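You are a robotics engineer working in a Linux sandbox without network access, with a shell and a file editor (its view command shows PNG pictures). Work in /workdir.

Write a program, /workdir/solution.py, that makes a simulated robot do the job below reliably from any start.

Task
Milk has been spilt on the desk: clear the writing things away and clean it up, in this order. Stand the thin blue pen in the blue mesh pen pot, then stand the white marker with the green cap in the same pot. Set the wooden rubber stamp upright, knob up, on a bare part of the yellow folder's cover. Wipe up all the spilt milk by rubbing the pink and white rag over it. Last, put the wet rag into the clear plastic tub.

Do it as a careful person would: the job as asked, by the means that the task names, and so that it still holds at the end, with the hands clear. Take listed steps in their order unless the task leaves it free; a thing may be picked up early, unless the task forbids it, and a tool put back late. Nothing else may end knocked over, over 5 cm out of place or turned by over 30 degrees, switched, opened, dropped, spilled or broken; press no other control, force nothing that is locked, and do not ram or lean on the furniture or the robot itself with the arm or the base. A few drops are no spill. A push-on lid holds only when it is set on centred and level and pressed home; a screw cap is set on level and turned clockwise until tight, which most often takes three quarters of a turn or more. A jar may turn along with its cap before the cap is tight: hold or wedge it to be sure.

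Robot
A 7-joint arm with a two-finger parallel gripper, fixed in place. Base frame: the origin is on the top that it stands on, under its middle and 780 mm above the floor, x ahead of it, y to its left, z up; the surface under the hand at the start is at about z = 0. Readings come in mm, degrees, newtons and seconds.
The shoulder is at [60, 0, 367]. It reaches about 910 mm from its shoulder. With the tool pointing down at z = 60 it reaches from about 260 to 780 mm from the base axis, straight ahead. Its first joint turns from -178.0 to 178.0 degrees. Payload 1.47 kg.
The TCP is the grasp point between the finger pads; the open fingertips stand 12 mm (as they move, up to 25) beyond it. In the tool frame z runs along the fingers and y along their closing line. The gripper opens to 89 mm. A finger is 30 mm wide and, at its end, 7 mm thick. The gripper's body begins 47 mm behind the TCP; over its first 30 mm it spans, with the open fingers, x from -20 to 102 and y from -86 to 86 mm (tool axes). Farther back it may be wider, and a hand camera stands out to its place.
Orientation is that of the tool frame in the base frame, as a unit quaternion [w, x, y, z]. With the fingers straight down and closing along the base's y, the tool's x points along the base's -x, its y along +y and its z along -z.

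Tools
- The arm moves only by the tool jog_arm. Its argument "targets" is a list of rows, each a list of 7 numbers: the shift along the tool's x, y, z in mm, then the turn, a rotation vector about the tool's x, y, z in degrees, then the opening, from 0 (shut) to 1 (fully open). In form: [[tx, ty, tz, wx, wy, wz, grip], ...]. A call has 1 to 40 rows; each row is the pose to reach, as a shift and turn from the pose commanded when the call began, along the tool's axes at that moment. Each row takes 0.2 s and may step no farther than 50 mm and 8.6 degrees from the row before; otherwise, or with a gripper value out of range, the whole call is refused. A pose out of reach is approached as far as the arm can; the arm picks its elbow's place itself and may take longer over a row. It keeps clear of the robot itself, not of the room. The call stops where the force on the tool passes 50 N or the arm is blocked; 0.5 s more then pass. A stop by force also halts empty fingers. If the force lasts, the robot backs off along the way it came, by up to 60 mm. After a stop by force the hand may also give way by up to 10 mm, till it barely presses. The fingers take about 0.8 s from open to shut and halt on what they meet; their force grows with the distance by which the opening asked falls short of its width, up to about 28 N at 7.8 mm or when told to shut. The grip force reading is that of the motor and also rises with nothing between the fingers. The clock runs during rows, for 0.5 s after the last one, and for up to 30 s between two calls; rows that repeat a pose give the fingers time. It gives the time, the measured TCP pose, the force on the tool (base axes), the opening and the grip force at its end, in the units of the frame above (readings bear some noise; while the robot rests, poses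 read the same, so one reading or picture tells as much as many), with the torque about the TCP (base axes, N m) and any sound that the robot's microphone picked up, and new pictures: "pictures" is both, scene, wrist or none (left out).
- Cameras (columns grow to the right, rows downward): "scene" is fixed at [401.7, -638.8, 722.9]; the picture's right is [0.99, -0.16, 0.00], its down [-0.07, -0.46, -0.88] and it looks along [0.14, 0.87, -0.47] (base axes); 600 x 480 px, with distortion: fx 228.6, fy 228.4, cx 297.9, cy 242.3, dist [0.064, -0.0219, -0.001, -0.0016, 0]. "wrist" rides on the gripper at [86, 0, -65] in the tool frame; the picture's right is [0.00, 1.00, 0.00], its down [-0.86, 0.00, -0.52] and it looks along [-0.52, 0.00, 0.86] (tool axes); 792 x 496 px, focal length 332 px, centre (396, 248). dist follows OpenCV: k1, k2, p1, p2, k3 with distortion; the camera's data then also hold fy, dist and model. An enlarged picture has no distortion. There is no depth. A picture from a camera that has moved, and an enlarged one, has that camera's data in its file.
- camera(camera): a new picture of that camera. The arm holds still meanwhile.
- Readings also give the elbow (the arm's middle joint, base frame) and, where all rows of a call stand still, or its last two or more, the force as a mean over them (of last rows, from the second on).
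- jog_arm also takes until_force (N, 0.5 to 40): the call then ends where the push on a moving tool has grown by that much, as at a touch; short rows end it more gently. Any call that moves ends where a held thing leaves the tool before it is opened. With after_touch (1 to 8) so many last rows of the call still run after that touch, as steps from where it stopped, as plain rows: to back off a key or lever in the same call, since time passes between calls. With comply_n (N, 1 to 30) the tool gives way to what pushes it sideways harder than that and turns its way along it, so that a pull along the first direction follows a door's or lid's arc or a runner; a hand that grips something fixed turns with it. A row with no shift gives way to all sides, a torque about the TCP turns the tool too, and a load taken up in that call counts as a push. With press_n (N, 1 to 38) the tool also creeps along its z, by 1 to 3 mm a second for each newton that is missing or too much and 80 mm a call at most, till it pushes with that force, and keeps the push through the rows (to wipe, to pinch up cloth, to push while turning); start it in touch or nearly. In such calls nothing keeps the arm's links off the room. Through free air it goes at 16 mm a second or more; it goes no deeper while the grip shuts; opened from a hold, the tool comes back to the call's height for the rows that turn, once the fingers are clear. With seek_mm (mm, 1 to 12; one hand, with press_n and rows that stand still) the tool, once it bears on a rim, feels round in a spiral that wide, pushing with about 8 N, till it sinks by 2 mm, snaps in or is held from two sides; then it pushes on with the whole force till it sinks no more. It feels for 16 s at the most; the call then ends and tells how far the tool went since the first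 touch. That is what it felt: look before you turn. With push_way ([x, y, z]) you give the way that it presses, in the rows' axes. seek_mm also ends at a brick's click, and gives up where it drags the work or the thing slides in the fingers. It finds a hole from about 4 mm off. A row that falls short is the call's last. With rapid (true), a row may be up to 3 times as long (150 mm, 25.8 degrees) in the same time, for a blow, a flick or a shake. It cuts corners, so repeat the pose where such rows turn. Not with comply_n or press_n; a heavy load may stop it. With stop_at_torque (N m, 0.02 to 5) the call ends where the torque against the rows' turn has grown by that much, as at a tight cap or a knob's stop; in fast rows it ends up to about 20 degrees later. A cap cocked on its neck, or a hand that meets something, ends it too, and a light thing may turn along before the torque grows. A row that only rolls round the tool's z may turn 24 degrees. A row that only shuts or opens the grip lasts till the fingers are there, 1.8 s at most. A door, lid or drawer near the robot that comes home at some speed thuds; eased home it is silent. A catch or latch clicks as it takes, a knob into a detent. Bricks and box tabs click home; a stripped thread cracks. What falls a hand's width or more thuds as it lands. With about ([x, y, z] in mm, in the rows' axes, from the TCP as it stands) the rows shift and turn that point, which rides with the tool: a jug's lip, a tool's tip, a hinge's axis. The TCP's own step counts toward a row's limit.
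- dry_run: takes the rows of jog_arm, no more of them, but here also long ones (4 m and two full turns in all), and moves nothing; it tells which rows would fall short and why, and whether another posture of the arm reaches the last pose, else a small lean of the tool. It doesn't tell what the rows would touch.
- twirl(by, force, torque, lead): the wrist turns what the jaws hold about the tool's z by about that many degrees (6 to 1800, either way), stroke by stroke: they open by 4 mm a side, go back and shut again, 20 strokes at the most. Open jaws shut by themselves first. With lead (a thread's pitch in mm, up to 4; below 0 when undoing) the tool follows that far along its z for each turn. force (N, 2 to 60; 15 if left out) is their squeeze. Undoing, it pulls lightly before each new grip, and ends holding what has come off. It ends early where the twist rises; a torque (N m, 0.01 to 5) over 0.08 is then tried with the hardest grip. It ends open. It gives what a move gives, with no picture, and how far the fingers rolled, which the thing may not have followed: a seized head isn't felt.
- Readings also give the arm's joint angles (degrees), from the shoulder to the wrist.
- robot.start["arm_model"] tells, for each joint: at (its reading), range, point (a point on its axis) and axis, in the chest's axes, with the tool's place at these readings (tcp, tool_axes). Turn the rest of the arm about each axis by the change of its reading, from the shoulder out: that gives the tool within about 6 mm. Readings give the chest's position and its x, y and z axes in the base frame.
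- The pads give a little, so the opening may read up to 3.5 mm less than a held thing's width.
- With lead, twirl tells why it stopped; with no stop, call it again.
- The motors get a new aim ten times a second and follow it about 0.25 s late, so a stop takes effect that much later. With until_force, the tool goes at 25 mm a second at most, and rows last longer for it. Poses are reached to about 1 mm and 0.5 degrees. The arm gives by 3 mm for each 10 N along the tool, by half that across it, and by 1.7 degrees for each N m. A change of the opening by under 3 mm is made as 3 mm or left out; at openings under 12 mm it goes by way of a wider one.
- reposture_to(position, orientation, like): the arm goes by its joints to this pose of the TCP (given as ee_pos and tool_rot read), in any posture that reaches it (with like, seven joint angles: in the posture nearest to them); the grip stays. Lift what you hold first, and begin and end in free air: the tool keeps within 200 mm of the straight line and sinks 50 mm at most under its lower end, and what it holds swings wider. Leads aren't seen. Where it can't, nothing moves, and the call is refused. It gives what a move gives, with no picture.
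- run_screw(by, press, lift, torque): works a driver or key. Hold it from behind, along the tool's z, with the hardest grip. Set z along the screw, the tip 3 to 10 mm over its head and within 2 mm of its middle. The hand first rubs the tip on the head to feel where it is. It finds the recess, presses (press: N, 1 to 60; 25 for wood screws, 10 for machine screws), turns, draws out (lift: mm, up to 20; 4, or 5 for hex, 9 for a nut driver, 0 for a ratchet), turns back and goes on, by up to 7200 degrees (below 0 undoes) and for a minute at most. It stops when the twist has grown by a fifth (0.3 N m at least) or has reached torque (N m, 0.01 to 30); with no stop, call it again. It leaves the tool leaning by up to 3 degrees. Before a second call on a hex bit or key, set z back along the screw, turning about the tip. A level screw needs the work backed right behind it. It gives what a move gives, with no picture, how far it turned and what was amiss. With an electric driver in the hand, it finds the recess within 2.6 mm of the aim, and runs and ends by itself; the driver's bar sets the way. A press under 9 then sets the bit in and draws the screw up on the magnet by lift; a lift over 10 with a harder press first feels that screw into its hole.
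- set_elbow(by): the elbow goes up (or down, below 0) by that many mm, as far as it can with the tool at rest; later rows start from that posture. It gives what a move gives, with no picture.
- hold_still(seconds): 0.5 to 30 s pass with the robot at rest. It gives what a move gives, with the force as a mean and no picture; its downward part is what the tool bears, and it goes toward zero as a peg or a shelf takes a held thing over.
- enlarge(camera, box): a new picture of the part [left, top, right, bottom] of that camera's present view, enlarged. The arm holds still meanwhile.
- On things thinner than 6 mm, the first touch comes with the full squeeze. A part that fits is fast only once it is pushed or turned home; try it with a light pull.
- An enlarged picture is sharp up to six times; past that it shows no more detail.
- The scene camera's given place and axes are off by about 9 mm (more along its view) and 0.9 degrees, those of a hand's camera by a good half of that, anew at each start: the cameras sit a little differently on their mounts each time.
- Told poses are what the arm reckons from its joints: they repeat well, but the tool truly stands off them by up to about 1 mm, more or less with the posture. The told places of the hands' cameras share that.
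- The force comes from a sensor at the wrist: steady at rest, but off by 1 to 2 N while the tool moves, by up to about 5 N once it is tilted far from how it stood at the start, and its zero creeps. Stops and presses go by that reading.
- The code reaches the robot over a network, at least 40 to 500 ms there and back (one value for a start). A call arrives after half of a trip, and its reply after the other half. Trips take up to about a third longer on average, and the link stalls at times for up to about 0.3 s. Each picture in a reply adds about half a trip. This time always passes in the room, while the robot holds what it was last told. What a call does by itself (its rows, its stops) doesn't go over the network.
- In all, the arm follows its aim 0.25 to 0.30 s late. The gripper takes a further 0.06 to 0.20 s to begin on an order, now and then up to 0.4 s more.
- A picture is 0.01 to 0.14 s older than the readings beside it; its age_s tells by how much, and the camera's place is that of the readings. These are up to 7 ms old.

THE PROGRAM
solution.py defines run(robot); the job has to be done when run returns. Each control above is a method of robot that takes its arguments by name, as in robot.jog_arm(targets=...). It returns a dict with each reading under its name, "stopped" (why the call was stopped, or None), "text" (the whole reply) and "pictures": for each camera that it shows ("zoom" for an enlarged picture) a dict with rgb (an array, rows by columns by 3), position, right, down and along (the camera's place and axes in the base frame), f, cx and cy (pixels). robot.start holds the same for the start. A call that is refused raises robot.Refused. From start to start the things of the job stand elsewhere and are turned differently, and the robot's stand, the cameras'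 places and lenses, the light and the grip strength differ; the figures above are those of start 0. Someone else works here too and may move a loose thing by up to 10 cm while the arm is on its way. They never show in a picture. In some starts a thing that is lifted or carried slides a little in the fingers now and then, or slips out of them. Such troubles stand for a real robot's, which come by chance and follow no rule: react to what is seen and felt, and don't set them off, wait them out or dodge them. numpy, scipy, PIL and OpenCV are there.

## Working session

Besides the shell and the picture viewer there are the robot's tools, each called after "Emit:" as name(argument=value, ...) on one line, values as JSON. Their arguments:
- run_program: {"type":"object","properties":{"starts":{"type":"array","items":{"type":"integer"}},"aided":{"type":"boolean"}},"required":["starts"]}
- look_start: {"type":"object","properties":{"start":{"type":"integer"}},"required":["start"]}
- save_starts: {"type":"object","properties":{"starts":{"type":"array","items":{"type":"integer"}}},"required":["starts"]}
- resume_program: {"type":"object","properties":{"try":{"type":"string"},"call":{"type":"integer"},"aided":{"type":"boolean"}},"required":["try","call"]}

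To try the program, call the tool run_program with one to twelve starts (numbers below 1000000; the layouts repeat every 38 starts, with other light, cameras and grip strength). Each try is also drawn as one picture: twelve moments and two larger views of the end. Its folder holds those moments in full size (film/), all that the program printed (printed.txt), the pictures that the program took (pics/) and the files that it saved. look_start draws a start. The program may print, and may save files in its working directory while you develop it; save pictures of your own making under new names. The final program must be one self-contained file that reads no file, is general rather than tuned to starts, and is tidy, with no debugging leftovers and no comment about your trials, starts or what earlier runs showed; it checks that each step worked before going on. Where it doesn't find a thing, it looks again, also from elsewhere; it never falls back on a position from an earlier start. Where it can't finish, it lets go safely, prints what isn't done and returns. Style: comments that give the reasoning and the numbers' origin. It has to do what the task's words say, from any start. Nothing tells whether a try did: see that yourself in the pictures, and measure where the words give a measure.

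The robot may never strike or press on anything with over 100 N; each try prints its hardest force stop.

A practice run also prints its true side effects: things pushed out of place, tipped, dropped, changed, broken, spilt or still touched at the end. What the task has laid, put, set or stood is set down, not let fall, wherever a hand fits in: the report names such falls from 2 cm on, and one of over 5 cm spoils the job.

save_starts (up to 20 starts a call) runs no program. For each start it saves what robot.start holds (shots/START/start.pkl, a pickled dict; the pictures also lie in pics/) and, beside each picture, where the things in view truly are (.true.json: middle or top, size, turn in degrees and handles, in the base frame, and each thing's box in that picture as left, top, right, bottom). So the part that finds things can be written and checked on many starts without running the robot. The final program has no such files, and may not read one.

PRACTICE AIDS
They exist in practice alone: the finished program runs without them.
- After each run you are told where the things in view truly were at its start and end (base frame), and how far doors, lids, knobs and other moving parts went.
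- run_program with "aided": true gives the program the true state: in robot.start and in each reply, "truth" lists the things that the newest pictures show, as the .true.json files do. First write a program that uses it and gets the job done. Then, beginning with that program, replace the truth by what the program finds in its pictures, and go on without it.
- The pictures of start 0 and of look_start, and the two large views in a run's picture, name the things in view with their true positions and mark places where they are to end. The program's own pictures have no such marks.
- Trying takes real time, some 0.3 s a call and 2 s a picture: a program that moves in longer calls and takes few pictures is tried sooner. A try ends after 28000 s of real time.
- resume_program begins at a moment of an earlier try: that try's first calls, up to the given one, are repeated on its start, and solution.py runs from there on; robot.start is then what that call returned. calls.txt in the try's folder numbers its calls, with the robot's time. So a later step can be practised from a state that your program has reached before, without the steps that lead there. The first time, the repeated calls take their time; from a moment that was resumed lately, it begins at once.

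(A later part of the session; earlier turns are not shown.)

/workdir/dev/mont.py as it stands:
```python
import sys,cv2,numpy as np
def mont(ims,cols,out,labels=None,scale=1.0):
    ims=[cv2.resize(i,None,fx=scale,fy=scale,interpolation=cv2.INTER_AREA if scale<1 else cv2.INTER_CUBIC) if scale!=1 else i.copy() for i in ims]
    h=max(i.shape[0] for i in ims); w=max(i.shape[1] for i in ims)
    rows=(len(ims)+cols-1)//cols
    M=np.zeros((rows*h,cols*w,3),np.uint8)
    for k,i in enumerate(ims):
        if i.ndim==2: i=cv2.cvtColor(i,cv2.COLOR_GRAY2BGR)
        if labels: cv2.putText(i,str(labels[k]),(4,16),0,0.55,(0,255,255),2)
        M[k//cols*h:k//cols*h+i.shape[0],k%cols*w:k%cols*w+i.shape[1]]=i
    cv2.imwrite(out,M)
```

```bash
cd /workdir && cat src/p8*.py src/p9*.py
```

```text
# ----------------------------------------------------------------------------------
# The job
# ----------------------------------------------------------------------------------

class Job:
    def __init__(self, robot):
        self.robot, self.arm = robot, Arm(robot)
        self.eyes = Eyes(robot, self.arm)
        self.stale = True       # whether the desk has to be surveyed before going on
        self.held = None        # the thing in the fingers, and its pose in tool axes
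        self.grip = None
        self.misfits = 0        # how often it has failed to touch down since it was taken
        self.missed = {}        # where each thing has last been missed
        self.rubbed = np.False_     # where the rag has been over the desk both ways
        self.rubs, self.wiped = 0, False

    @property
    def scene(self):
        return self.eyes.scene

    def review(self, point, with_hand=True):
        """Glances for whatever has been moved meanwhile, and returns the views.

        The fixed camera often shows what the fingers hide. If a survey has put a thing that
        seemed gone back at the same place, the survey is believed from then on.
        """
        scene, close = self.scene, [self.eyes.snap()] if with_hand else []
        fixed = self.eyes.watched(point)
        for thing, pose in list(scene.poses.items()):
            believed = thing in self.missed and length(self.missed[thing] - pose.pos) < 4
            if believed or thing in scene.lost or not scene.has_moved(thing, close, fixed):
                continue
            if not (thing is POT and scene.follow_pot(close + fixed, fixed)):
                self.missed[thing] = pose.pos
                raise Trouble(f"the {thing.name} is no longer where it was")
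        return close + fixed

    def need(self, *things):
        for thing in things:
            if thing in self.scene.lost:
                raise Trouble(f"the {thing.name} is nowhere to be seen")
        if self.scene.milk is None:
            raise Trouble("no spilt milk is to be seen")

    def barred(self, pose, words):
        """Notes a pose that the hand has failed to get to, and gives the trouble to raise."""
        self.scene.barred.append(pose)
        return Trouble(words)

    # Holding

    def hold(self, thing, grip):
        """Notes what is held. Shutting has drawn its axis into the plane between the pads."""
        axis = grip.rot[:, 2] * [1, 0, 1]
        self.held, self.grip = thing, Pose(grip.pos * [1, 0, 1], frame(axis, grip.rot[:, 1]))
        self.arm.load = carried(self.grip, thing.spheres)

    def still_holds(self):
        """The pads give up to 3.5 mm, and a clip or a slanting hold adds a few."""
        return self.held.radius < self.arm.width < 2 * self.held.radius + 14

    def check_held(self):
        if not self.still_holds():
            raise Trouble(f"the {self.held.name} isn't in the fingers")

    def let_go(self, opening):
        self.arm.set_jaws(opening)
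        self.held, self.misfits, self.arm.load, self.arm.limp = None, 0, NO_LOAD, False

    def measure_grip(self, views):
        """Sees whether the held thing has swung about the closing line, or slid in the pads."""
        thing, tool, grip = self.held, self.arm.pose, self.grip
        if thing is RAG:
            return
        views = [view.showing_load() for view in views]
        self.scene.prepare(thing, views)
        axis = grip.rot[:, 2]
        place = ((fingertip(0) - 8) * UP - grip.pos) @ axis
        pinched = grip.pos + place * axis

        def doubt(poses):
            """One view lacks depth. The axis stays in the pads, near its old slant or plumb."""
            local = compose(invert(tool), poses)
            seen_from_thing = apply(local.rot.mT, pinched - local.pos)
            hanging = angle_between(poses.rot[..., 2], math.copysign(1, place) * UP)
            change = np.abs(seen_from_thing[:, 2] - place) \
                + np.minimum(angle_between(local.rot[..., 2], axis), hanging)
            return 0.004 * change + 0.005 * length(level(seen_from_thing)) ** 2

        reach = 24 if thing is STAMP else 60
        swing, along = combinations(np.arange(-100.0, 101, 2), np.arange(-reach, reach + 1, 4))
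        turns = turn([0, 1, 0], swing)
        starts = Pose(pinched + apply(turns, np.outer(along - place, axis)), turns @ grip.rot)
        found = fit(thing, compose(tool, starts), views,
                    freedoms([[2], [0.7], [2]] * tool.rot.T, [2 * tool.rot[:, 1]]), doubt=doubt)
        # It has to beat the unchanged grip clearly, given the cameras' remaining error of 2 mm.
        now, errors = compose(tool, grip), np.stack(combinations(*[[-2, 0, 2]] * 3), -1)
        unchanged = score(thing, spread(now.pos + errors, now.rot[None]), views).max()
        if found.score > max(unchanged + 0.13, thing.sure - 0.15):
            self.hold(thing, compose(invert(tool), found.pose))

    # Pen, marker and stamp

    def choose_grip(self, thing, destination):
        """The grip that is best for both taking the thing and putting it down; and its opening.

        From a tight spot it may first have to be laid aside, by whatever grip there is room for.
        That detour costs more than the poorest hold (15), so it is only made where it has to be.
        """
        scene, least, choice, detour = self.scene, np.inf, None, 20
        for margin, narrowness in ((22, 0.0), (13, 1.5)):
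            opening = 2 * thing.radius + margin
            options = plans(scene, grips(scene, thing, opening), HOVER, self.arm.joints)
            for number, plan in enumerate(options[:12]):
                if number >= 3 and least < detour:
                    break
                grip = compose(invert(plan.pose), scene.poses[thing])
                for put_down, cost in ((destination, narrowness), (aside, narrowness + detour)):
                    ends = plans(scene, put_down(scene, thing, grip, opening), thing.rise,
                                 plan.joints, 90)
                    cost += plan.cost + 0.5 * ends[0].cost if ends else np.inf
                    if cost < least:
                        least, choice = cost, (plan, opening)
                    if ends:
                        break
            if least < 5:
                break
        if choice is None:
            raise Trouble(f"the {thing.name} can't be reached")
        return choice

    def still_good(self, plan, candidates):
        """The plan's pose as a fresh look has it; None if that is blocked now or far off."""
        if plan.index >= len(candidates.cost):
            return None
        pose = pick(candidates.poses, plan.index)
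        same = length(pose.pos - plan.pose.pos) < 20 and np.trace(pose.rot.T @ plan.pose.rot) > 2.93
        return pose if same and candidates.cost[plan.index] < plan.cost + 3 else None

    def check_way(self, thing, pose, opening):
        """Looks whether the hand still fits at a grip, and gives the views."""
        views = self.review(pose.pos)
        if hand_gap(self.scene.solids(thing, FOLDER), pose, opening) < 0:
            raise Trouble(f"something has come into the way of the {thing.name}")
        return views

    def reach_for(self, thing, plan, opening):
        """Brings the hand to just over a grip, and gives the views of its last look.

        Something may be put in the way at any time. So the hand first stops above all loose
        things (the pen stands 145 mm high in the pot), looks, and feels its way down from there.
        Close beside its stand the robot won't come straight down, so there it keeps farther out.
        """
        arm, pose = self.arm, plan.pose
        if gap(STAND, pose.pos[None], 0) < 45:
            plan = plan._replace(pose=shifted(pose, 20 * unit(level(pose.pos))))
        arm.set_jaws(opening)
        if not arm.come_over(plan, HOVER, 185, self.scene.solids()):
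            raise self.barred(pose, f"there is no way to the {thing.name}")
        self.check_way(thing, pose, opening)
        arm.go(shifted(plan.pose, HOVER * UP), until_force=5)
        return self.check_way(thing, pose, opening)

    def take(self, thing, destination):
        arm, scene = self.arm, self.scene
        plan, opening = self.choose_grip(thing, destination)
        pose = plan.pose
        self.reach_for(thing, plan, opening)
        lies_low = pose.pos[2] - tip_drop(pose.rot, opening) < scene.ground(thing) + 1.5
        if arm.touch_down(pose, 3 if lies_low else 0) > 5:
            raise self.barred(pose, f"the fingers met something over the {thing.name}")
        arm.set_jaws(0)
        scene.earlier.pop(thing, None)
        self.hold(thing, compose(invert(arm.pose), scene.poses.pop(thing)))
        self.check_held()
        gripped = arm.pose
        arm.go(*arm.way_up(HOVER), speed=90)
        self.check_held()
        try:
            views = self.review(arm.pose.pos)
        except Trouble:      # what is out of its place may be caught in the fingers as well
            arm.touch_down(gripped, 0)
            self.release(None, opening, HOVER)
            raise
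        self.measure_grip(views)

    def bring_over(self, destination, target, opening):
        """Carries the held thing over its place, and gives the pose to sink to."""
        arm, scene, thing = self.arm, self.scene, self.held
        for _ in range(4):
            options = plans(scene, destination(scene, thing, self.grip, opening), thing.rise,
                            arm.joints, 90)
            if not options:
                if target is not None:      # to be taken up again by another grip
                    self.set_aside()
                raise Trouble(f"the {thing.name} can't be put down as it was held")
            plan = self.eyes.in_plain_view(options, thing.rise)
            if not arm.carry(plan, thing.rise, scene.solids()):
                raise self.barred(plan.pose, f"there is no way to carry the {thing.name}")
            self.check_held()
            self.measure_grip(self.review(plan.pose.pos))
            pose = self.still_good(plan, destination(scene, thing, self.grip, opening))
            if pose is not None:
                arm.go(shifted(pose, thing.rise * UP))
                return pose
        raise Trouble(f"the {thing.name} doesn't come to rest over its place")

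    def release(self, target, opening, rise):
        """Lets go and draws back, once the fixed camera shows that the target is still there."""
        arm, scene = self.arm, self.scene
        self.check_held()
        if target is not None:      # the hand's camera is too close now to make it out
            aimed_at = scene.poses[target].pos
            self.review(aimed_at, with_hand=False)
            if length(scene.poses[target].pos - aimed_at) > 15:
                raise Trouble(f"the {target.name} has moved away")
        if self.held is not RAG:
            scene.poses[self.held] = compose(arm.pose, self.grip)
        self.let_go(opening)
        arm.go(shifted(arm.pose, rise * UP), speed=65)
        arm.set_jaws(FULL_OPENING)

    def put(self, destination, target):
        """Sets the held thing down. If that fails twice, it may sit otherwise than is believed."""
        thing, opening = self.held, 2 * self.held.radius + 20
        if self.misfits >= 2:
            self.set_aside()
            raise Trouble(f"the {thing.name} has to be taken anew")
        pose = self.bring_over(destination, target, opening)
        if not self.arm.set_down(pose):
            self.misfits += 1
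            raise self.barred(pose, f"the {thing.name} doesn't touch down where it should")
        self.release(target, opening, 70)

    def place(self, thing, destination, target, arrived):
        """Takes a thing to its place, unless it is there already, and looks whether it stays."""
        scene = self.scene
        if self.held is None:
            if arrived(thing):
                return
            self.take(thing, destination)
        self.put(destination, target)
        views = self.eyes.look_at(at_height(scene.poses[thing].pos, 60))
        seen = [each for each in RIGID
                if each in (target, thing) and views and scene.search(each, views)]
        if thing not in seen or not arrived(thing):
            raise Trouble(f"the {thing.name} isn't seen where it belongs")

    def stand_pen(self):
        self.need(PEN, POT)
        self.place(PEN, into_pot, POT, self.scene.in_pot)

    def stand_marker(self):
        self.need(MARKER, POT)
        self.place(MARKER, into_pot, POT, self.scene.in_pot)

    def set_stamp(self):
        self.need(STAMP)
        self.place(STAMP, onto_cover, FOLDER, self.scene.on_bare_cover)

    # Rag and milk

    def check_rag(self, views):
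        if self.scene.rag_has_moved(views):
            raise Trouble("the rag is no longer where it was")

    def pinch_rag(self):
        """Gathers a fold between the fingers and lifts the rag until it hangs free."""
        arm, scene, opening = self.arm, self.scene, 70.0
        if scene.rag is None:
            raise Trouble("the rag is nowhere to be seen")
        options = plans(scene, pinches(scene, opening), HOVER, arm.joints)
        if not options:
            raise Trouble("the rag can't be reached")
        pose = options[0].pose
        self.check_rag(self.reach_for(RAG, options[0], opening))
        arm.follow(pose, until_force=12)
        self.check_rag(self.review(pose.pos))
        arm.set_jaws(0)
        self.held, arm.load, arm.limp = RAG, RAG.spheres, True
        self.check_held()
        arm.go(shifted(arm.pose, RAG.rise * UP), speed=90)
        self.check_held()

    def lay_rag(self, destination, target=None):
        """Lowers the hanging rag slowly, so that it folds up under the fingers."""
        pose = self.bring_over(destination, target, 40.0)
        self.arm.go(shifted(pose, 60 * UP), speed=50)
        self.arm.follow(pose, until_force=6)
        self.release(target, 40.0, 110)

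    def rub(self, wet):
        """Lands the rag beside the wet and rubs two zigzags that cross; tells if it found a way."""
        arm, scene, chart = self.arm, self.scene, self.scene.chart
        if self.held is None:
            self.pinch_rag()
        area = chart.points[chart.grown(wet, 10)]
        sweep = best_sweep(scene, area, wet, arm.joints)
        if sweep is None:
            return False
        landing, joints = sweep.landing(wet)
        if not arm.travel(joints, scene.solids()):
            raise Trouble("there is no way to the spill")
        self.check_held()
        self.review(sweep.hub)
        now = sweep.landing(wet)
        if now is None or length(now[0] - landing) > 1:
            raise Trouble("something has come into the way of the rag")
        arm.go(shifted(sweep.poses(landing), 38 * UP), speed=60)
        arm.touch_down(shifted(sweep.poses(landing), 2 * UP), 3)
        self.rubs, crossed = self.rubs + 1, True
        for angle in bearing(sweep.hub) + np.array([0, 90]):
            self.check_held()
            self.review(sweep.hub)
            path = sweep.strokes(area, angle)
            arm.wipe(sweep.poses(path), scene.solids())
            crossed = crossed & chart.swept(path, 18)      # the rag cleans about 25 mm to each side
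        # Whether its fringe has cleaned what the fingers can't get to is left to the eye.
        self.rubbed = self.rubbed | (crossed if (crossed & wet).sum() > 0.2 * wet.sum() else wet)
        arm.go(shifted(arm.pose, RAG.rise * UP), speed=90)
        self.check_held()
        return True

    def wipe_milk(self):
        """A thin film hardly shows: all of the spill is rubbed, and then whatever still shows."""
        self.need()
        scene = self.scene
        while not self.wiped:
            seen = self.eyes.look_for_milk()
            scene.milk = scene.milk | seen
            wet = seen | scene.chart.opened(scene.milk & ~self.rubbed, 3)
            if wet.any() and self.rubs < 10 and self.rub(wet):
                continue
            if seen.any() or not self.rubs:
                raise Trouble("there is milk that the rag doesn't get to")
            self.wiped = True

    def stow_rag(self):
        self.need(TUB)
        scene = self.scene
        if self.held is None:
            if scene.rag_in_tub(scene.survey):
                return
            self.pinch_rag()
        self.lay_rag(into_tub, TUB)
        views = self.eyes.look_at(scene.poses[TUB].pos + 30 * UP)
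        if not (views and scene.search(TUB, views) and scene.rag_in_tub(views)):
            raise Trouble("the rag isn't seen in the tub")

    # Mending what went wrong

    def recover(self):
        """Gets the hand up and clear, with whatever it truly holds, ready for a fresh survey."""
        arm = self.arm
        self.stale = True
        for _ in range(2):      # the load may also slip out on the way up
            if self.held is not None and not self.still_holds():
                self.let_go(max(arm.width + 15, 25))
            # From 290 mm on, even a pen that hangs by its end clears what stands in the pot.
            rise = (220 if self.held is None else 290) - arm.pose.pos[2]
            if rise > 5:
                arm.follow(*arm.way_up(rise), speed=90)
        if self.held is None:
            arm.set_jaws(FULL_OPENING)

    def persist(self, step, attempts=10):
        """Tries a step until it has been seen to work; tells whether it did.

        A picture that shows too little can upset the arithmetic; that calls for a new look too.
        """
        for _ in range(attempts):
            try:
                if self.stale:
                    self.eyes.survey(self.held)
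                    self.stale = False
                step()
                return True
            except (Trouble, self.robot.Refused, ValueError, LookupError, cv2.error) as trouble:
                print(f"Trying again: {trouble}")
                self.recover()
        return False

    def set_aside(self):
        """Empties the hand onto the free desk, which it feels for: the load may have shifted."""
        if self.held is RAG:
            self.lay_rag(rag_aside)
        elif self.held is not None:
            opening = 2 * self.held.radius + 20
            self.arm.touch_down(self.bring_over(aside, None, opening), 35)
            self.release(None, opening, 70)

    def give_up(self):
        """Leaves the hand empty and clear. A wet rag is best left in the tub."""
        if self.held is RAG and self.rubs:
            self.persist(self.stow_rag, 2)
        if self.held is not None:
            self.persist(self.set_aside, 3)


def run(robot):
    job = Job(robot)
    steps = [("stand the pen in the pot", job.stand_pen),
             ("stand the marker in the pot", job.stand_marker),
             ("set the stamp on the folder", job.set_stamp),
             ("wipe up the milk", job.wipe_milk),
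             ("put the rag into the tub", job.stow_rag)]
    # The second round begins with a fresh survey, and acts only where something no longer holds.
    for _ in range(2):
        job.stale = True
        for number, (_, step) in enumerate(steps):
            if not job.persist(step):
                job.give_up()
                print("Not done: " + "; ".join(words for words, _ in steps[number:]))
                return
    print("The job is done.")
```

```bash
cd /workdir && cat runs/040_start5040/printed.txt | head -5; sed -n 1,6p runs/040_start5040/calls.txt | cut -c1-200; awk '{print substr($0,1,110)}' runs/040_start5040/calls.txt | sed -n 235,330p; cat dev/lv.py; cat dev/x_log.py; cat dev/replay.py
```

```text
Trying again: there is no way to carry the marker
Trying again: there is no way to carry the rag
Trying again: the tub is nowhere to be seen
Trying again: the tub is nowhere to be seen
Trying again: the tub is nowhere to be seen
1 0.1 s camera
2 1.5 s jog_arm
3 5.1 s reposture_to
4 5.2 s camera
5 7.6 s reposture_to
6 7.7 s camera
235 345.9 s enlarge
236 351.9 s jog_arm
237 354.9 s jog_arm
238 361.8 s reposture_to
239 361.9 s camera
240 362.1 s enlarge
241 366.1 s jog_arm
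242 367.2 s hold_still
243 369.2 s jog_arm
244 371.6 s jog_arm
245 372.7 s hold_still
246 373.5 s jog_arm
247 373.6 s camera
248 373.8 s enlarge
249 374.3 s dry_run
250 379.8 s jog_arm
251 379.9 s dry_run
252 384.1 s jog_arm
253 384.2 s dry_run
254 388.6 s jog_arm
255 388.8 s dry_run
256 392.0 s jog_arm
257 392.1 s camera
258 392.4 s enlarge
259 392.9 s dry_run
260 397.5 s jog_arm
261 397.7 s dry_run
262 401.9 s jog_arm
263 402.1 s dry_run
264 406.3 s jog_arm
265 406.4 s dry_run
266 409.2 s jog_arm
267 412.1 s jog_arm
268 414.7 s reposture_to
269 414.8 s camera
270 416.9 s reposture_to
271 417.1 s camera
272 417.2 s enlarge
273 420.9 s reposture_to
274 422.8 s reposture_to
275 422.9 s dry_run
276 424.3 s jog_arm
277 427.9 s reposture_to
278 428.0 s camera
279 430.3 s reposture_to
280 430.4 s camera
281 430.6 s enlarge
282 434.6 s reposture_to
283 434.7 s camera
284 439.7 s reposture_to
285 439.8 s camera
286 439.9 s enlarge
287 441.9 s reposture_to
288 442.0 s camera
289 443.9 s reposture_to
290 444.0 s camera
291 444.1 s enlarge
292 446.2 s reposture_to
293 446.3 s camera
294 448.3 s reposture_to
295 450.2 s reposture_to
296 450.3 s camera
297 451.9 s reposture_to
298 453.3 s reposture_to
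299 453.4 s camera
300 455.3 s reposture_to
301 456.6 s reposture_to
302 456.7 s camera
303 458.3 s reposture_to
304 459.6 s reposture_to
305 459.7 s camera
306 463.6 s reposture_to
307 463.7 s camera
308 474.1 s reposture_to
309 474.2 s camera
310 477.1 s reposture_to
311 477.2 s camera
312 478.3 s reposture_to
313 480.3 s reposture_to
314 481.3 s reposture_to
315 481.4 s camera
316 487.3 s reposture_to
317 490.1 s reposture_to
318 491.1 s reposture_to
319 491.2 s camera
320 494.1 s reposture_to
321 494.2 s camera
322 495.3 s reposture_to
323 497.3 s reposture_to
324 498.3 s reposture_to
325 498.4 s camera
326 499.9 s dry_run
327 501.6 s jog_arm
328 504.1 s reposture_to
329 504.2 s camera
330 505.8 s reposture_to
import sys,glob,pickle,cv2; sys.path.insert(0,'/workdir/dev')
from mont import mont
cols,sc=int(sys.argv[1]),float(sys.argv[2]); ims=[];names=[]
for a in sys.argv[3:]:
    if 'start' in a:
        L=[e for e in pickle.load(open(sorted(glob.glob(f'/workdir/runs/{a}'))[-1]+'/log.pkl','rb')) if not isinstance(e[2],str)]; run=a; continue
    p=next(iter(L[int(a)][2]['pictures'].values()))
    ims.append(cv2.resize(cv2.imdecode(p['rgb'],1)[...,::-1],None,fx=sc,fy=sc,interpolation=cv2.INTER_AREA)); names.append(f'{run} {a}')
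mont(ims,cols,'/workdir/tmp/a.png',names)


# ---- development add-on: logs calls, compares estimates with the truth, saves replies ----
import pickle, time, traceback
_NAMES = {PEN: ('pen', 0), MARKER: ('marker pen', 0), POT: ('pen pot', 0), TUB: ('clear tub', 90), STAMP: ('rubber stamp', 0)}
_TRUTH, _LOG, _LINES, _print = {}, [], [], print
def print(*a, **k):
    line = ' '.join(map(str, a))
    _LINES.append(line)
    if line[:3] in ('Try', 'Not', 'The', 'Tra'):
        _print(line[:150])

np.set_printoptions(precision=1, suppress=True, linewidth=200)


class _Spy:
    def __init__(self, robot):
        self._r, self.start, self.Refused, self.n = robot, robot.start, robot.Refused, 0
        self._keep('start', {}, robot.start)

    def _keep(self, name, kw, r):
        d = dict(r)
        d['pictures'] = {k: dict(p, rgb=cv2.imencode('.png', np.asarray(p['rgb'], np.uint8))[1]) for k, p in (r.get('pictures') or {}).items() }
        _LOG.append((name, kw, d))
        for t in r.get('truth') or []:
            old = _TRUTH.get(t['name'])
            if old is not None and length(np.array(old['centre']) - t['centre']) > 4 and t['name'] in ('pen', 'pen pot', 'marker pen', 'clear tub', 'rubber stamp', 'yellow folder'):
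                print(f"      TRUTH {t['name']} {old['centre']} -> {t['centre']}")
            _TRUTH[t['name']] = t

    def __getattr__(self, name):
        def call(**kw):
            try:
                r = getattr(self._r, name)(**kw)
            except self.Refused as e:
                print(f'   ? {name} REFUSED {e}')
                _LOG.append((name, kw, str(e)))
                raise
            self.n += 1
            self._keep(name, kw, r)
            extra = {k: v for k, v in kw.items() if k not in ('targets', 'position', 'orientation', 'like', 'camera')}
            if 'ee_pos' in r and name not in ('camera', 'dry_run'):
                print(f"  {self.n:3d} t{r.get('t', 0):.0f} {name[:7]} {len(kw.get('targets', [])) or ''} {extra or ''} {np.array(r['ee_pos'])} F{np.array(r['ft_force'])} w{r['gripper_width']} {(r['stopped'] or '')[:90]} {r.get('sound') or r.get('sounds') or ''}")
            else:
                print(f"  {self.n:3d} {name} {r.get('would fall short', '')}")
            return r
        return call


def _centre(thing, pose):
    return pose.pos + {POT: 49, TUB: 30, STAMP: 39}.get(thing, 0) * pose.rot[:, 2]

_best = Scene.best_fit
def _logged_best(self, thing, views):
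    t0 = time.process_time()
    best = _best(self, thing, views)
    t = _TRUTH.get(_NAMES[thing][0])
    text = ''
    if best.pose is not None:
        centre = _centre(thing, best.pose)
        text = f"at {centre} z{np.round(best.pose.rot[:, 2], 2).tolist()}" + (f" err {centre - t['centre']}" if t else '')
    print(f"      fit {thing.name} {len(views)}v {best.score:.2f} {text} {time.process_time() - t0:.1f}s")
    return best
Scene.best_fit = _logged_best

_moved = Scene.has_moved
def _logged_moved(self, thing, close, fixed):
    out = _moved(self, thing, close, fixed)
    if out:
        text = ''
        if thing is not FOLDER:
            pose = pick(self.poses[thing], None)
            text = f"{[(round(float(score(thing, pose, [v])[0]), 2), round(float(share_in_view(thing, pose, v)[0]), 2)) for v in close + fixed]} change {[round(float(change_since(thing, pose, v, self.earlier[thing])[0]), 2) for v in fixed if self.earlier.get(thing)]}"
            t = _TRUTH.get(_NAMES[thing][0])
            text += f" err {_centre(thing, self.poses[thing]) - t['centre']}" if t else ''
        print(f"      MOVED {thing.name} {text}")
    return out
Scene.has_moved = _logged_moved

_measure = Job.measure_grip
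def _logged_measure(self, views):
    before = self.grip
    _measure(self, views)
    if self.held is RAG: return
    thing, tool = self.held, self.arm.pose
    t = _TRUTH.get(_NAMES[thing][0])
    views = [v.showing_load() for v in views]
    self.scene.prepare(thing, views)
    P = pick(compose(tool, self.grip), None)
    each = [(score(thing, P, [v]), share_in_view(thing, P, v)) for v in views]
    print(f"      grip {thing.name} {_centre(thing, self.grip)} z{np.round(self.grip.rot[:, 2], 2).tolist()} {[(round(float(a[0]), 2), round(float(b[0]), 2)) for a, b in each]}" + (f" truth {(t['centre'] - tool.pos) @ tool.rot}" if t else '') + (f' REGRIP from {_centre(thing, before)}' if before is not self.grip else ''))
Job.measure_grip = _logged_measure

_seen = Scene.milk_seen
def _logged_seen(self, views):
    out = _seen(self, views)
    print('      milk seen', len(views), 'views', [(self.chart.points[p].mean(0)[:2].round().tolist(), int(self.chart.area(p))) for p in patches(out)])
    return out
Scene.milk_seen = _logged_seen

_strokes = Sweep.strokes
def _logged_strokes(self, area, angle):
    out = _strokes(self, area, angle)
    lean = self.poses(self.hub).rot[:, 2]
    print(f"      strokes {len(out)} hub {self.hub} tilt {angle_between(lean, -UP):.0f} az {bearing(lean):.0f} joints {self.joints.round()} drawn in {length(out[1:-1] - zigzag(area, angle)).max():.0f}")
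    return out
Sweep.strokes = _logged_strokes

_right = Eyes.set_right
def _logged_right(self, camera, views, mount, cast, agreeing):
    print('      calibration', camera, np.round(mount, 2).tolist(), np.round(cast.astype(float), 2).tolist(), agreeing)
    _right(self, camera, views, mount, cast, agreeing)
Eyes.set_right = _logged_right

for _class, _names in ((Eyes, ['survey']), (Job, ['take', 'put', 'choose_grip', 'recover', 'pinch_rag', 'rub', 'stow_rag', 'set_aside'])):
    for _name in _names:
        def _wrap(f, _name=_name):
            def g(self, *a, **k):
                print(f"== {_name} {' '.join(getattr(x, 'name', '') for x in a)}")
                out = f(self, *a, **k)
                if _name == 'survey':
                    area = lambda m: None if m is None else f'{self.scene.chart.points[m].mean(0)} {m.sum() * 6.25:.0f}'
                    print('      milk', area(self.scene.milk), 'rag', area(self.scene.rag))
                if _name == 'choose_grip':
                    print(f"      cost {out[0].cost:.1f} opening {out[1]} tilt {angle_between(out[0].pose.rot[:, 2], -UP):.0f} joints {np.round(out[0].joints)}")
                return out
            return g
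        setattr(_class, _name, _wrap(getattr(_class, _name)))

_recover = Job.recover
def _traced_recover(self):
    import sys
    if not isinstance(sys.exc_info()[1], Trouble):
        print(traceback.format_exc())
    _recover(self)
Job.recover = _traced_recover

_run = run
def run(robot):
    t0 = time.process_time()
    try:
        _run(_Spy(robot))
    except Exception:
        print(traceback.format_exc()); _print(traceback.format_exc()[-600:])
    finally:
        print('cpu', time.process_time() - t0)
        open('log.txt', 'w').write('\n'.join(_LINES) + '\n')
        pickle.dump(_LOG, open('log.pkl', 'wb'))
# replays a logged run against given sources; hooks may be added by the caller
import glob,pickle,sys,cv2,numpy as np
def load(src='/workdir/src'):
    G={}
    text=''.join(open(f).read() for f in sorted(glob.glob(src+'/p*.py')))
    name='/workdir/tmp/all_%s.py'%src.strip('/').split('/')[-1]; open(name,'w').write(text)
    exec(compile(text,name,'exec'),G); return G
class End(BaseException): pass
class Fake:
    class Refused(Exception): pass
    def __init__(s,prefix):
        s.L=pickle.load(open(sorted(glob.glob(f'/workdir/runs/{prefix}'))[-1]+'/log.pkl','rb')); s.i=0; s.n=0; s.truth={}
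        s.start=s.dec(s.L[0][2])
    def dec(s,r):
        r=dict(r); r['pictures']={k:dict(p,rgb=cv2.imdecode(p['rgb'],1)) for k,p in r['pictures'].items()}
        for t in r.get('truth') or []: s.truth[t['name']]=t
        return r
    def __getattr__(s,name):
        def call(**kw):
            s.i+=1
            if s.i>=len(s.L) or s.L[s.i][0]!=name: raise End(f'diverged at {s.i} {name}')
            r=s.L[s.i][2]
            if isinstance(r,str): raise s.Refused(r)
            s.n+=1
            return s.dec(r)
        return call
```

```bash
cd /workdir && cat dev/show.py; ls runs/040_start5040/pics | grep png | sed -n 75,125p | tr '\n' ' '; cat runs/040_start5040/pics/279_wrist.json 2>/dev/null | head -30; cat src/p3*.py
```

```text
import sys,glob; sys.path.insert(0,'/workdir/dev')
from mont import *
run=sorted(glob.glob(f'/workdir/runs/{sys.argv[1]}*'))[-1]; cols=int(sys.argv[2]); sc=float(sys.argv[3])
f=sorted(glob.glob(run+'/pics/*.png'))
if len(sys.argv)>4:
    a=sys.argv[4:]
    if a[0] in('zoom','wrist','scene'):
        f=[x for x in f if a[0] in x]
        if len(a)>1: f=f[int(a[1]):int(a[2]) if len(a)>2 else None]
    else: f=[x for n in a for x in f if x.split('/')[-1].startswith('%03d'%int(n))]
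else: f=f[2:]
mont([cv2.resize(cv2.imread(x),None,fx=sc,fy=sc,interpolation=cv2.INTER_AREA) for x in f],cols,'/workdir/tmp/a.png',[x.split('/')[-1][:-4] for x in f])
print(len(f))
309_wrist.png 310_zoom.png 317_wrist.png 319_wrist.png 320_zoom.png 322_wrist.png 324_wrist.png 325_zoom.png 327_wrist.png 330_wrist.png 331_zoom.png 333_wrist.png 336_wrist.png 339_wrist.png 342_wrist.png 345_wrist.png 347_wrist.png 350_wrist.png 352_wrist.png 356_wrist.png 360_wrist.png 362_wrist.png 366_wrist.png 371_wrist.png 373_wrist.png 374_zoom.png 377_wrist.png 379_wrist.png 380_zoom.png 382_wrist.png 384_wrist.png 385_zoom.png 387_wrist.png 391_wrist.png 394_wrist.png 397_wrist.png 400_wrist.png 402_wrist.png 405_wrist.png 408_wrist.png 412_wrist.png 416_wrist.png 418_wrist.png 422_wrist.png 426_wrist.png 430_wrist.png 431_zoom.png 433_wrist.png 436_wrist.png 437_zoom.png 439_wrist.png 

# ----------------------------------------------------------------------------------
# Pictures
# ----------------------------------------------------------------------------------

def lookup(image, pixels):
    """The image's values at these (column, row) places; 0 outside it."""
    flat = pixels.reshape(-1, 2).astype(np.float32)
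    if not len(flat):
        return np.zeros(pixels.shape[:-1] + image.shape[2:], image.dtype)
    # cv2.remap wants a map of two dimensions, each below 32767.
    padded = np.resize(flat, (math.ceil(len(flat) / 1024), 1024, 2))
    values = cv2.remap(image, padded, None, cv2.INTER_LINEAR).reshape((-1,) + image.shape[2:])
    return values[:len(flat)].reshape(pixels.shape[:-1] + image.shape[2:])


def blur(image, sigma):
    return cv2.GaussianBlur(image, (0, 0), sigma)


class Chart:
    """A square grid laid over the desk, for redrawing pictures as seen from straight above."""

    def __init__(self, centre, half, step):
        self.step = step
        self.corner = level(centre) - [half, half, 0]
        ticks = np.arange(0, 2 * half + step / 2, step)
        x, y = np.meshgrid(ticks, ticks)
        self.points = self.corner + np.stack([x, y, np.zeros_like(x)], -1)

    def point(self, column, row):
        return self.corner + self.step * np.stack([column, row, np.zeros_like(row)], -1)

    def cell(self, points):
        return (points - self.corner)[..., :2] / self.step

    def disc(self, diameter):
        size = 2 * round(diameter / self.step / 2) + 1
        return cv2.getStructuringElement(cv2.MORPH_ELLIPSE, (size, size))

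    def grown(self, mask, by):
        """The mask with its outline moved outward by so many mm; inward, if below 0."""
        change = cv2.dilate if by > 0 else cv2.erode
        return change(mask.astype(np.uint8), self.disc(2 * abs(by))) > 0

    def opened(self, mask, radius):
        return self.grown(self.grown(mask, -radius), radius)

    def closed(self, mask, radius):
        return self.grown(self.grown(mask, radius), -radius)

    def hull(self, mask):
        corners = cv2.convexHull(np.argwhere(mask)[:, ::-1].astype(np.int32))
        return cv2.fillConvexPoly(np.zeros(mask.shape, np.uint8), corners, 1) > 0

    def swept(self, path, radius):
        """The cells within a radius of the line through these points."""
        cells = np.round(self.cell(path)).astype(np.int32)
        line = cv2.polylines(np.zeros(self.points.shape[:2], np.uint8), [cells], False, 1)
        return self.grown(line, radius)

    def area(self, mask):
        return mask.sum() * self.step ** 2

    def depth(self, mask):
        """How far each cell lies inside the mask."""
        return ndimage.distance_transform_edt(mask) * self.step


def ramp(x, zero, one):
    """0 at the first limit and 1 at the second, level beyond both."""
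    return np.clip((x - zero) / (one - zero), 0, 1)


# How far a pixel has each colour, from red = log(R/G) and yellow = log(G/B), both 0 on the
# white paper, and light, which is 0 on the brighter parts of the picture. Measured (red,
# yellow): pen and pot (-0.27, -0.38), cap (-0.6, 0.64), folder (0.32, 1.45), wood (0.3, 0.57),
# tub (0.11, 0.03), milk (-0.01, 0.07), the rag's pink (0.5, -0.15) and ivory (0.04, 0.12),
# the desk cloth's cream (0.12, 0.28), brown (0.35, 0.3) and orange (0.26, 0.62).
COLOURS = {
    "blue": lambda red, yellow, light: ramp(yellow, -0.02, -0.26) * ramp(red, 0.05, -0.08),
    "green": lambda red, yellow, light: ramp(red, -0.15, -0.45) * ramp(yellow, 0.05, 0.25),
    "yellow": lambda red, yellow, light: (ramp(yellow - 2 * red, 0.3, 0.5) * ramp(yellow, 0.7, 0.95)
                                          * ramp(red, 0.02, 0.12)),
    "wood": lambda red, yellow, light: (ramp(yellow, 0.33, 0.45) * ramp(red, 0.16, 0.22)
                                        * ramp(yellow - 2 * red, 0.42, 0.26)),
    "lilac": lambda red, yellow, light: (ramp(yellow - red, 0.1, -0.04) * ramp(yellow, 0.24, 0.08)
                                         * ramp(red, 0.04, 0.08) * ramp(red, 0.33, 0.22)),
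    "pink": lambda red, yellow, light: (ramp(red, 0.2, 0.35) * ramp(yellow, 0.08, -0.02)
                                        * ramp(light, -1.3, -0.9)),
    "white": lambda red, yellow, light: (ramp(np.abs(red), 0.13, 0.07) * ramp(yellow, 0.23, 0.16)
                                         * ramp(yellow, -0.14, -0.06) * ramp(light, -1.1, -0.7)),
    "ivory": lambda red, yellow, light: (ramp(yellow, 0.01, 0.07) * ramp(yellow - red, -0.04, 0.02)
                                         * COLOURS["white"](red, yellow, light)),
    "milky": lambda red, yellow, light: (ramp(yellow, 0.19, 0.14) * ramp(yellow, -0.12, -0.06)
                                         * ramp(red, 0.25, 0.2) * ramp(light, -1.6, -1.2)),
    "dark": lambda red, yellow, light: (ramp(np.abs(red), 0.2, 0.1) * ramp(light, -0.5, -0.85)
                                        * ramp(np.abs(yellow), 0.3, 0.18)),
    "smooth": lambda red, yellow, light: ramp(blur(np.abs(light - blur(light, 3)), 3), 0.045, 0.02),
    "cloth": lambda red, yellow, light: ramp(red, 0.04, 0.09) * ramp(yellow, 0.14, 0.22),
}


class View:
    """One picture with its camera; the hulls round the robot and its load are blanked out."""

    def __init__(self, picture, robot=(), load=()):
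        self.rgb = np.asarray(picture["rgb"], np.uint8)
        self.focal, self.middle = picture["f"], np.array([picture["cx"], picture["cy"]])
        self.told_axes = np.stack([picture[k] for k in ("right", "down", "along")], -1)
        self.told_place = np.array(picture["position"], float)
        self.robot, self.load = robot, load
        self.correct(np.zeros(6), np.zeros(2))

    def showing_load(self):
        view = copy.copy(self)
        view.load, view.maps = (), {}
        return view

    def correct(self, mount, cast):
        """Sets the camera's mounting error (shift, and turn in degrees) and its colour cast."""
        self.place = self.told_place + self.told_axes @ mount[:3]
        self.axes = self.told_axes @ Rotation.from_rotvec(mount[3:], degrees=True).as_matrix()
        self.mount, self.cast, self.maps = mount, cast, {}

    def pixel(self, points):
        local = (points - self.place) @ self.axes
        return self.middle - 0.5 + self.focal * local[..., :2] / np.maximum(local[..., 2:], 1.0)

    def ray(self, pixels):
        local = (np.asarray(pixels, float) + 0.5 - self.middle) / self.focal
        return np.concatenate([local, np.ones_like(local[..., :1])], -1) @ self.axes.T

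    def on_plane(self, pixels, z=0.0):
        rays = self.ray(pixels)
        return self.place + rays * (z - self.place[2]) / np.minimum(rays[..., 2:], -1e-3)

    def sample(self, image, points):
        return lookup(image, self.pixel(points))

    def logs(self):
        """log(R/G), log(G/B) and the log of the brightness; a slight blur tames the grain."""
        logs = np.log(blur(self.rgb.astype(np.float32), 0.7) + 2)
        return np.dstack([logs[..., 0] - logs[..., 1], logs[..., 1] - logs[..., 2], logs.mean(2)])

    def colour(self, name):
        """A map of how far each pixel has the colour; black pixels have none but "dark"."""
        if name not in self.maps:
            red, yellow, light = np.moveaxis(self.logs, -1, 0)
            share = COLOURS[name](red - self.cast[0], yellow - self.cast[1],
                                  light - np.percentile(light[::4, ::4], 90))
            if name != "dark":
                share = share * ramp(self.rgb.max(2), 18.0, 34.0)
            self.maps[name] = (share * self.clear).astype(np.float32)
        return self.maps[name]

    def mark_raised_wood(self, others):
        """Adds the colour "raised wood": wood where other views show something else on the desk.

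        The cloth's orange has the stamp's colour, but it lies flat and looks alike from all sides.
        """
        rows, columns = np.mgrid[0.5:self.rgb.shape[0]:2, 0.5:self.rgb.shape[1]:2]
        pixels = np.dstack([columns, rows])
        spots = self.on_plane(pixels)
        own, clear = lookup(self.logs, pixels), lookup(self.clear, pixels)
        least, total, count = np.ones_like(clear), 0.03, 0.1      # unseen spots get 0.3
        for other in others:
            if length(other.place - self.place) > 60:
                both = (clear * other.sample(other.clear, spots) > 0.99).astype(np.float32)
                change = (own - other.sample(other.logs, spots)) * both[..., None]
                change[..., :2] -= (self.cast - other.cast) * both[..., None]
                # Exposure and the arm's soft shadow change the brightness of wide areas.
                change[..., 2] -= blur(change[..., 2], 14) / (blur(both, 14) + 1e-3)
                unlike = ramp(blur(length(blur(change, 0.8)), 1.0), 0.07, 0.18)
                least = np.where(both > 0, np.minimum(least, unlike), least)
                total, count = total + both * unlike, count + both
        # The least misses where the stamp overlaps itself; the mean also marks what it hides.
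        raised = ((np.minimum(least, total / count) + total / count) / 2).astype(np.float32)
        self.maps["raised wood"] = self.colour("wood") * cv2.resize(raised, self.rgb.shape[1::-1])

    @property
    def clear(self):
        """1 where the picture shows the room, 0 where it is blanked out."""
        if "clear" not in self.maps:
            self.maps["clear"] = mask = np.ones(self.rgb.shape[:2], np.float32)
            for corners in (*self.robot, *self.load):
                pixels = np.round(np.clip(self.pixel(corners), -2e4, 2e4)).astype(np.int32)
                cv2.fillConvexPoly(mask, cv2.convexHull(pixels), 0.0)
        return self.maps["clear"]


def matched_pixels(first, second, chart):
    """Pixels of two views that show the same spots, matched in their redrawn top views."""
    greys, seen = [], True
    for view in (first, second):
        grey = np.log(view.sample(view.rgb.astype(np.float32).mean(2), chart.points) + 8)
        # Taking out the local mean makes the match blind to shadows and exposure.
        grey = blur(grey, 1.0) - blur(grey, 12)
        greys.append(np.clip(128 + 200 * grey, 0, 255).astype(np.uint8))
        seen = seen & (view.sample(view.clear, chart.points) > 0.99)
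    seen = cv2.erode(seen.astype(np.uint8), chart.disc(50))
    corners = cv2.goodFeaturesToTrack(greys[0], 250, 0.08, 10, mask=seen, blockSize=9)
    if corners is None:
        return np.zeros((0, 2)), np.zeros((0, 2))
    flow = dict(winSize=(21, 21), maxLevel=3)
    there, found, misfit = cv2.calcOpticalFlowPyrLK(greys[0], greys[1], corners, None, **flow)
    back = cv2.calcOpticalFlowPyrLK(greys[1], greys[0], there, None, **flow)[0]
    good = ((found > 0) & (misfit < 14) & (length(back - corners) < 0.4))[:, 0]
    return (first.pixel(chart.point(*corners[good, 0].T)),
            second.pixel(chart.point(*there[good, 0].T)))


def calibrate(views, pairs, chart, doubt):
    """The mounting error of the views' camera: it makes the pairs agree on the desk's pattern.

    doubt is its stated size (mm, degrees), which holds the fit where matches are few.
    Also returns how many matches agree.
    """
    matches = [(a, b, *matched_pixels(a, b, chart)) for a, b in pairs]

    def misfit(mount):
        for view in views:
            view.correct(mount, view.cast)
        errors = [(a.on_plane(in_a) - b.on_plane(in_b))[:, :2].ravel()
                  for a, b, in_a, in_b in matches]
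        return np.concatenate(errors + [mount / np.repeat(doubt, 3)])

    mount = views[0].mount
    # Matches on things above the desk disagree; a narrowing robust loss drops them.
    for scale in (8.0, 3.0, 1.2, 0.5):
        mount = optimize.least_squares(misfit, mount, loss="cauchy", f_scale=scale,
                                       x_scale=[1, 1, 1, 0.1, 0.1, 0.1], max_nfev=25).x
    return mount, int((np.abs(misfit(mount)) < 1).sum() / 2)


def cast_between(views, known, points):
    """The colour cast of the views' camera, from spots that views of a known cast show as well."""
    changes = []
    for a, b in itertools.product(views, known):
        both = points[a.sample(a.clear, points) * b.sample(b.clear, points) > 0.99]
        changes.append((a.sample(a.logs, both) - b.sample(b.logs, both))[:, :2] + b.cast)
    return np.median(np.vstack(changes + [np.zeros((1, 2))]), 0)
```

```bash
cd /workdir && python dev/show.py 040_start5040 4 0.42 5 7 9 13 15 19 317 319 322 324 327 330 333 336 339 342 345 347 350 352 && cat runs/040_start5040/pics/319_wrist.json | head -c 700
```

```text
20
{"position": [676.9, 148.4, 432.0], "right": [0.1113, -0.9938, 0.0001], "down": [-0.9936, -0.1112, -0.018], "along": [0.0179, 0.0018, -0.9998], "f": 332.1, "cx": 396.0, "cy": 248.0, "age_s": 0.041}
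```

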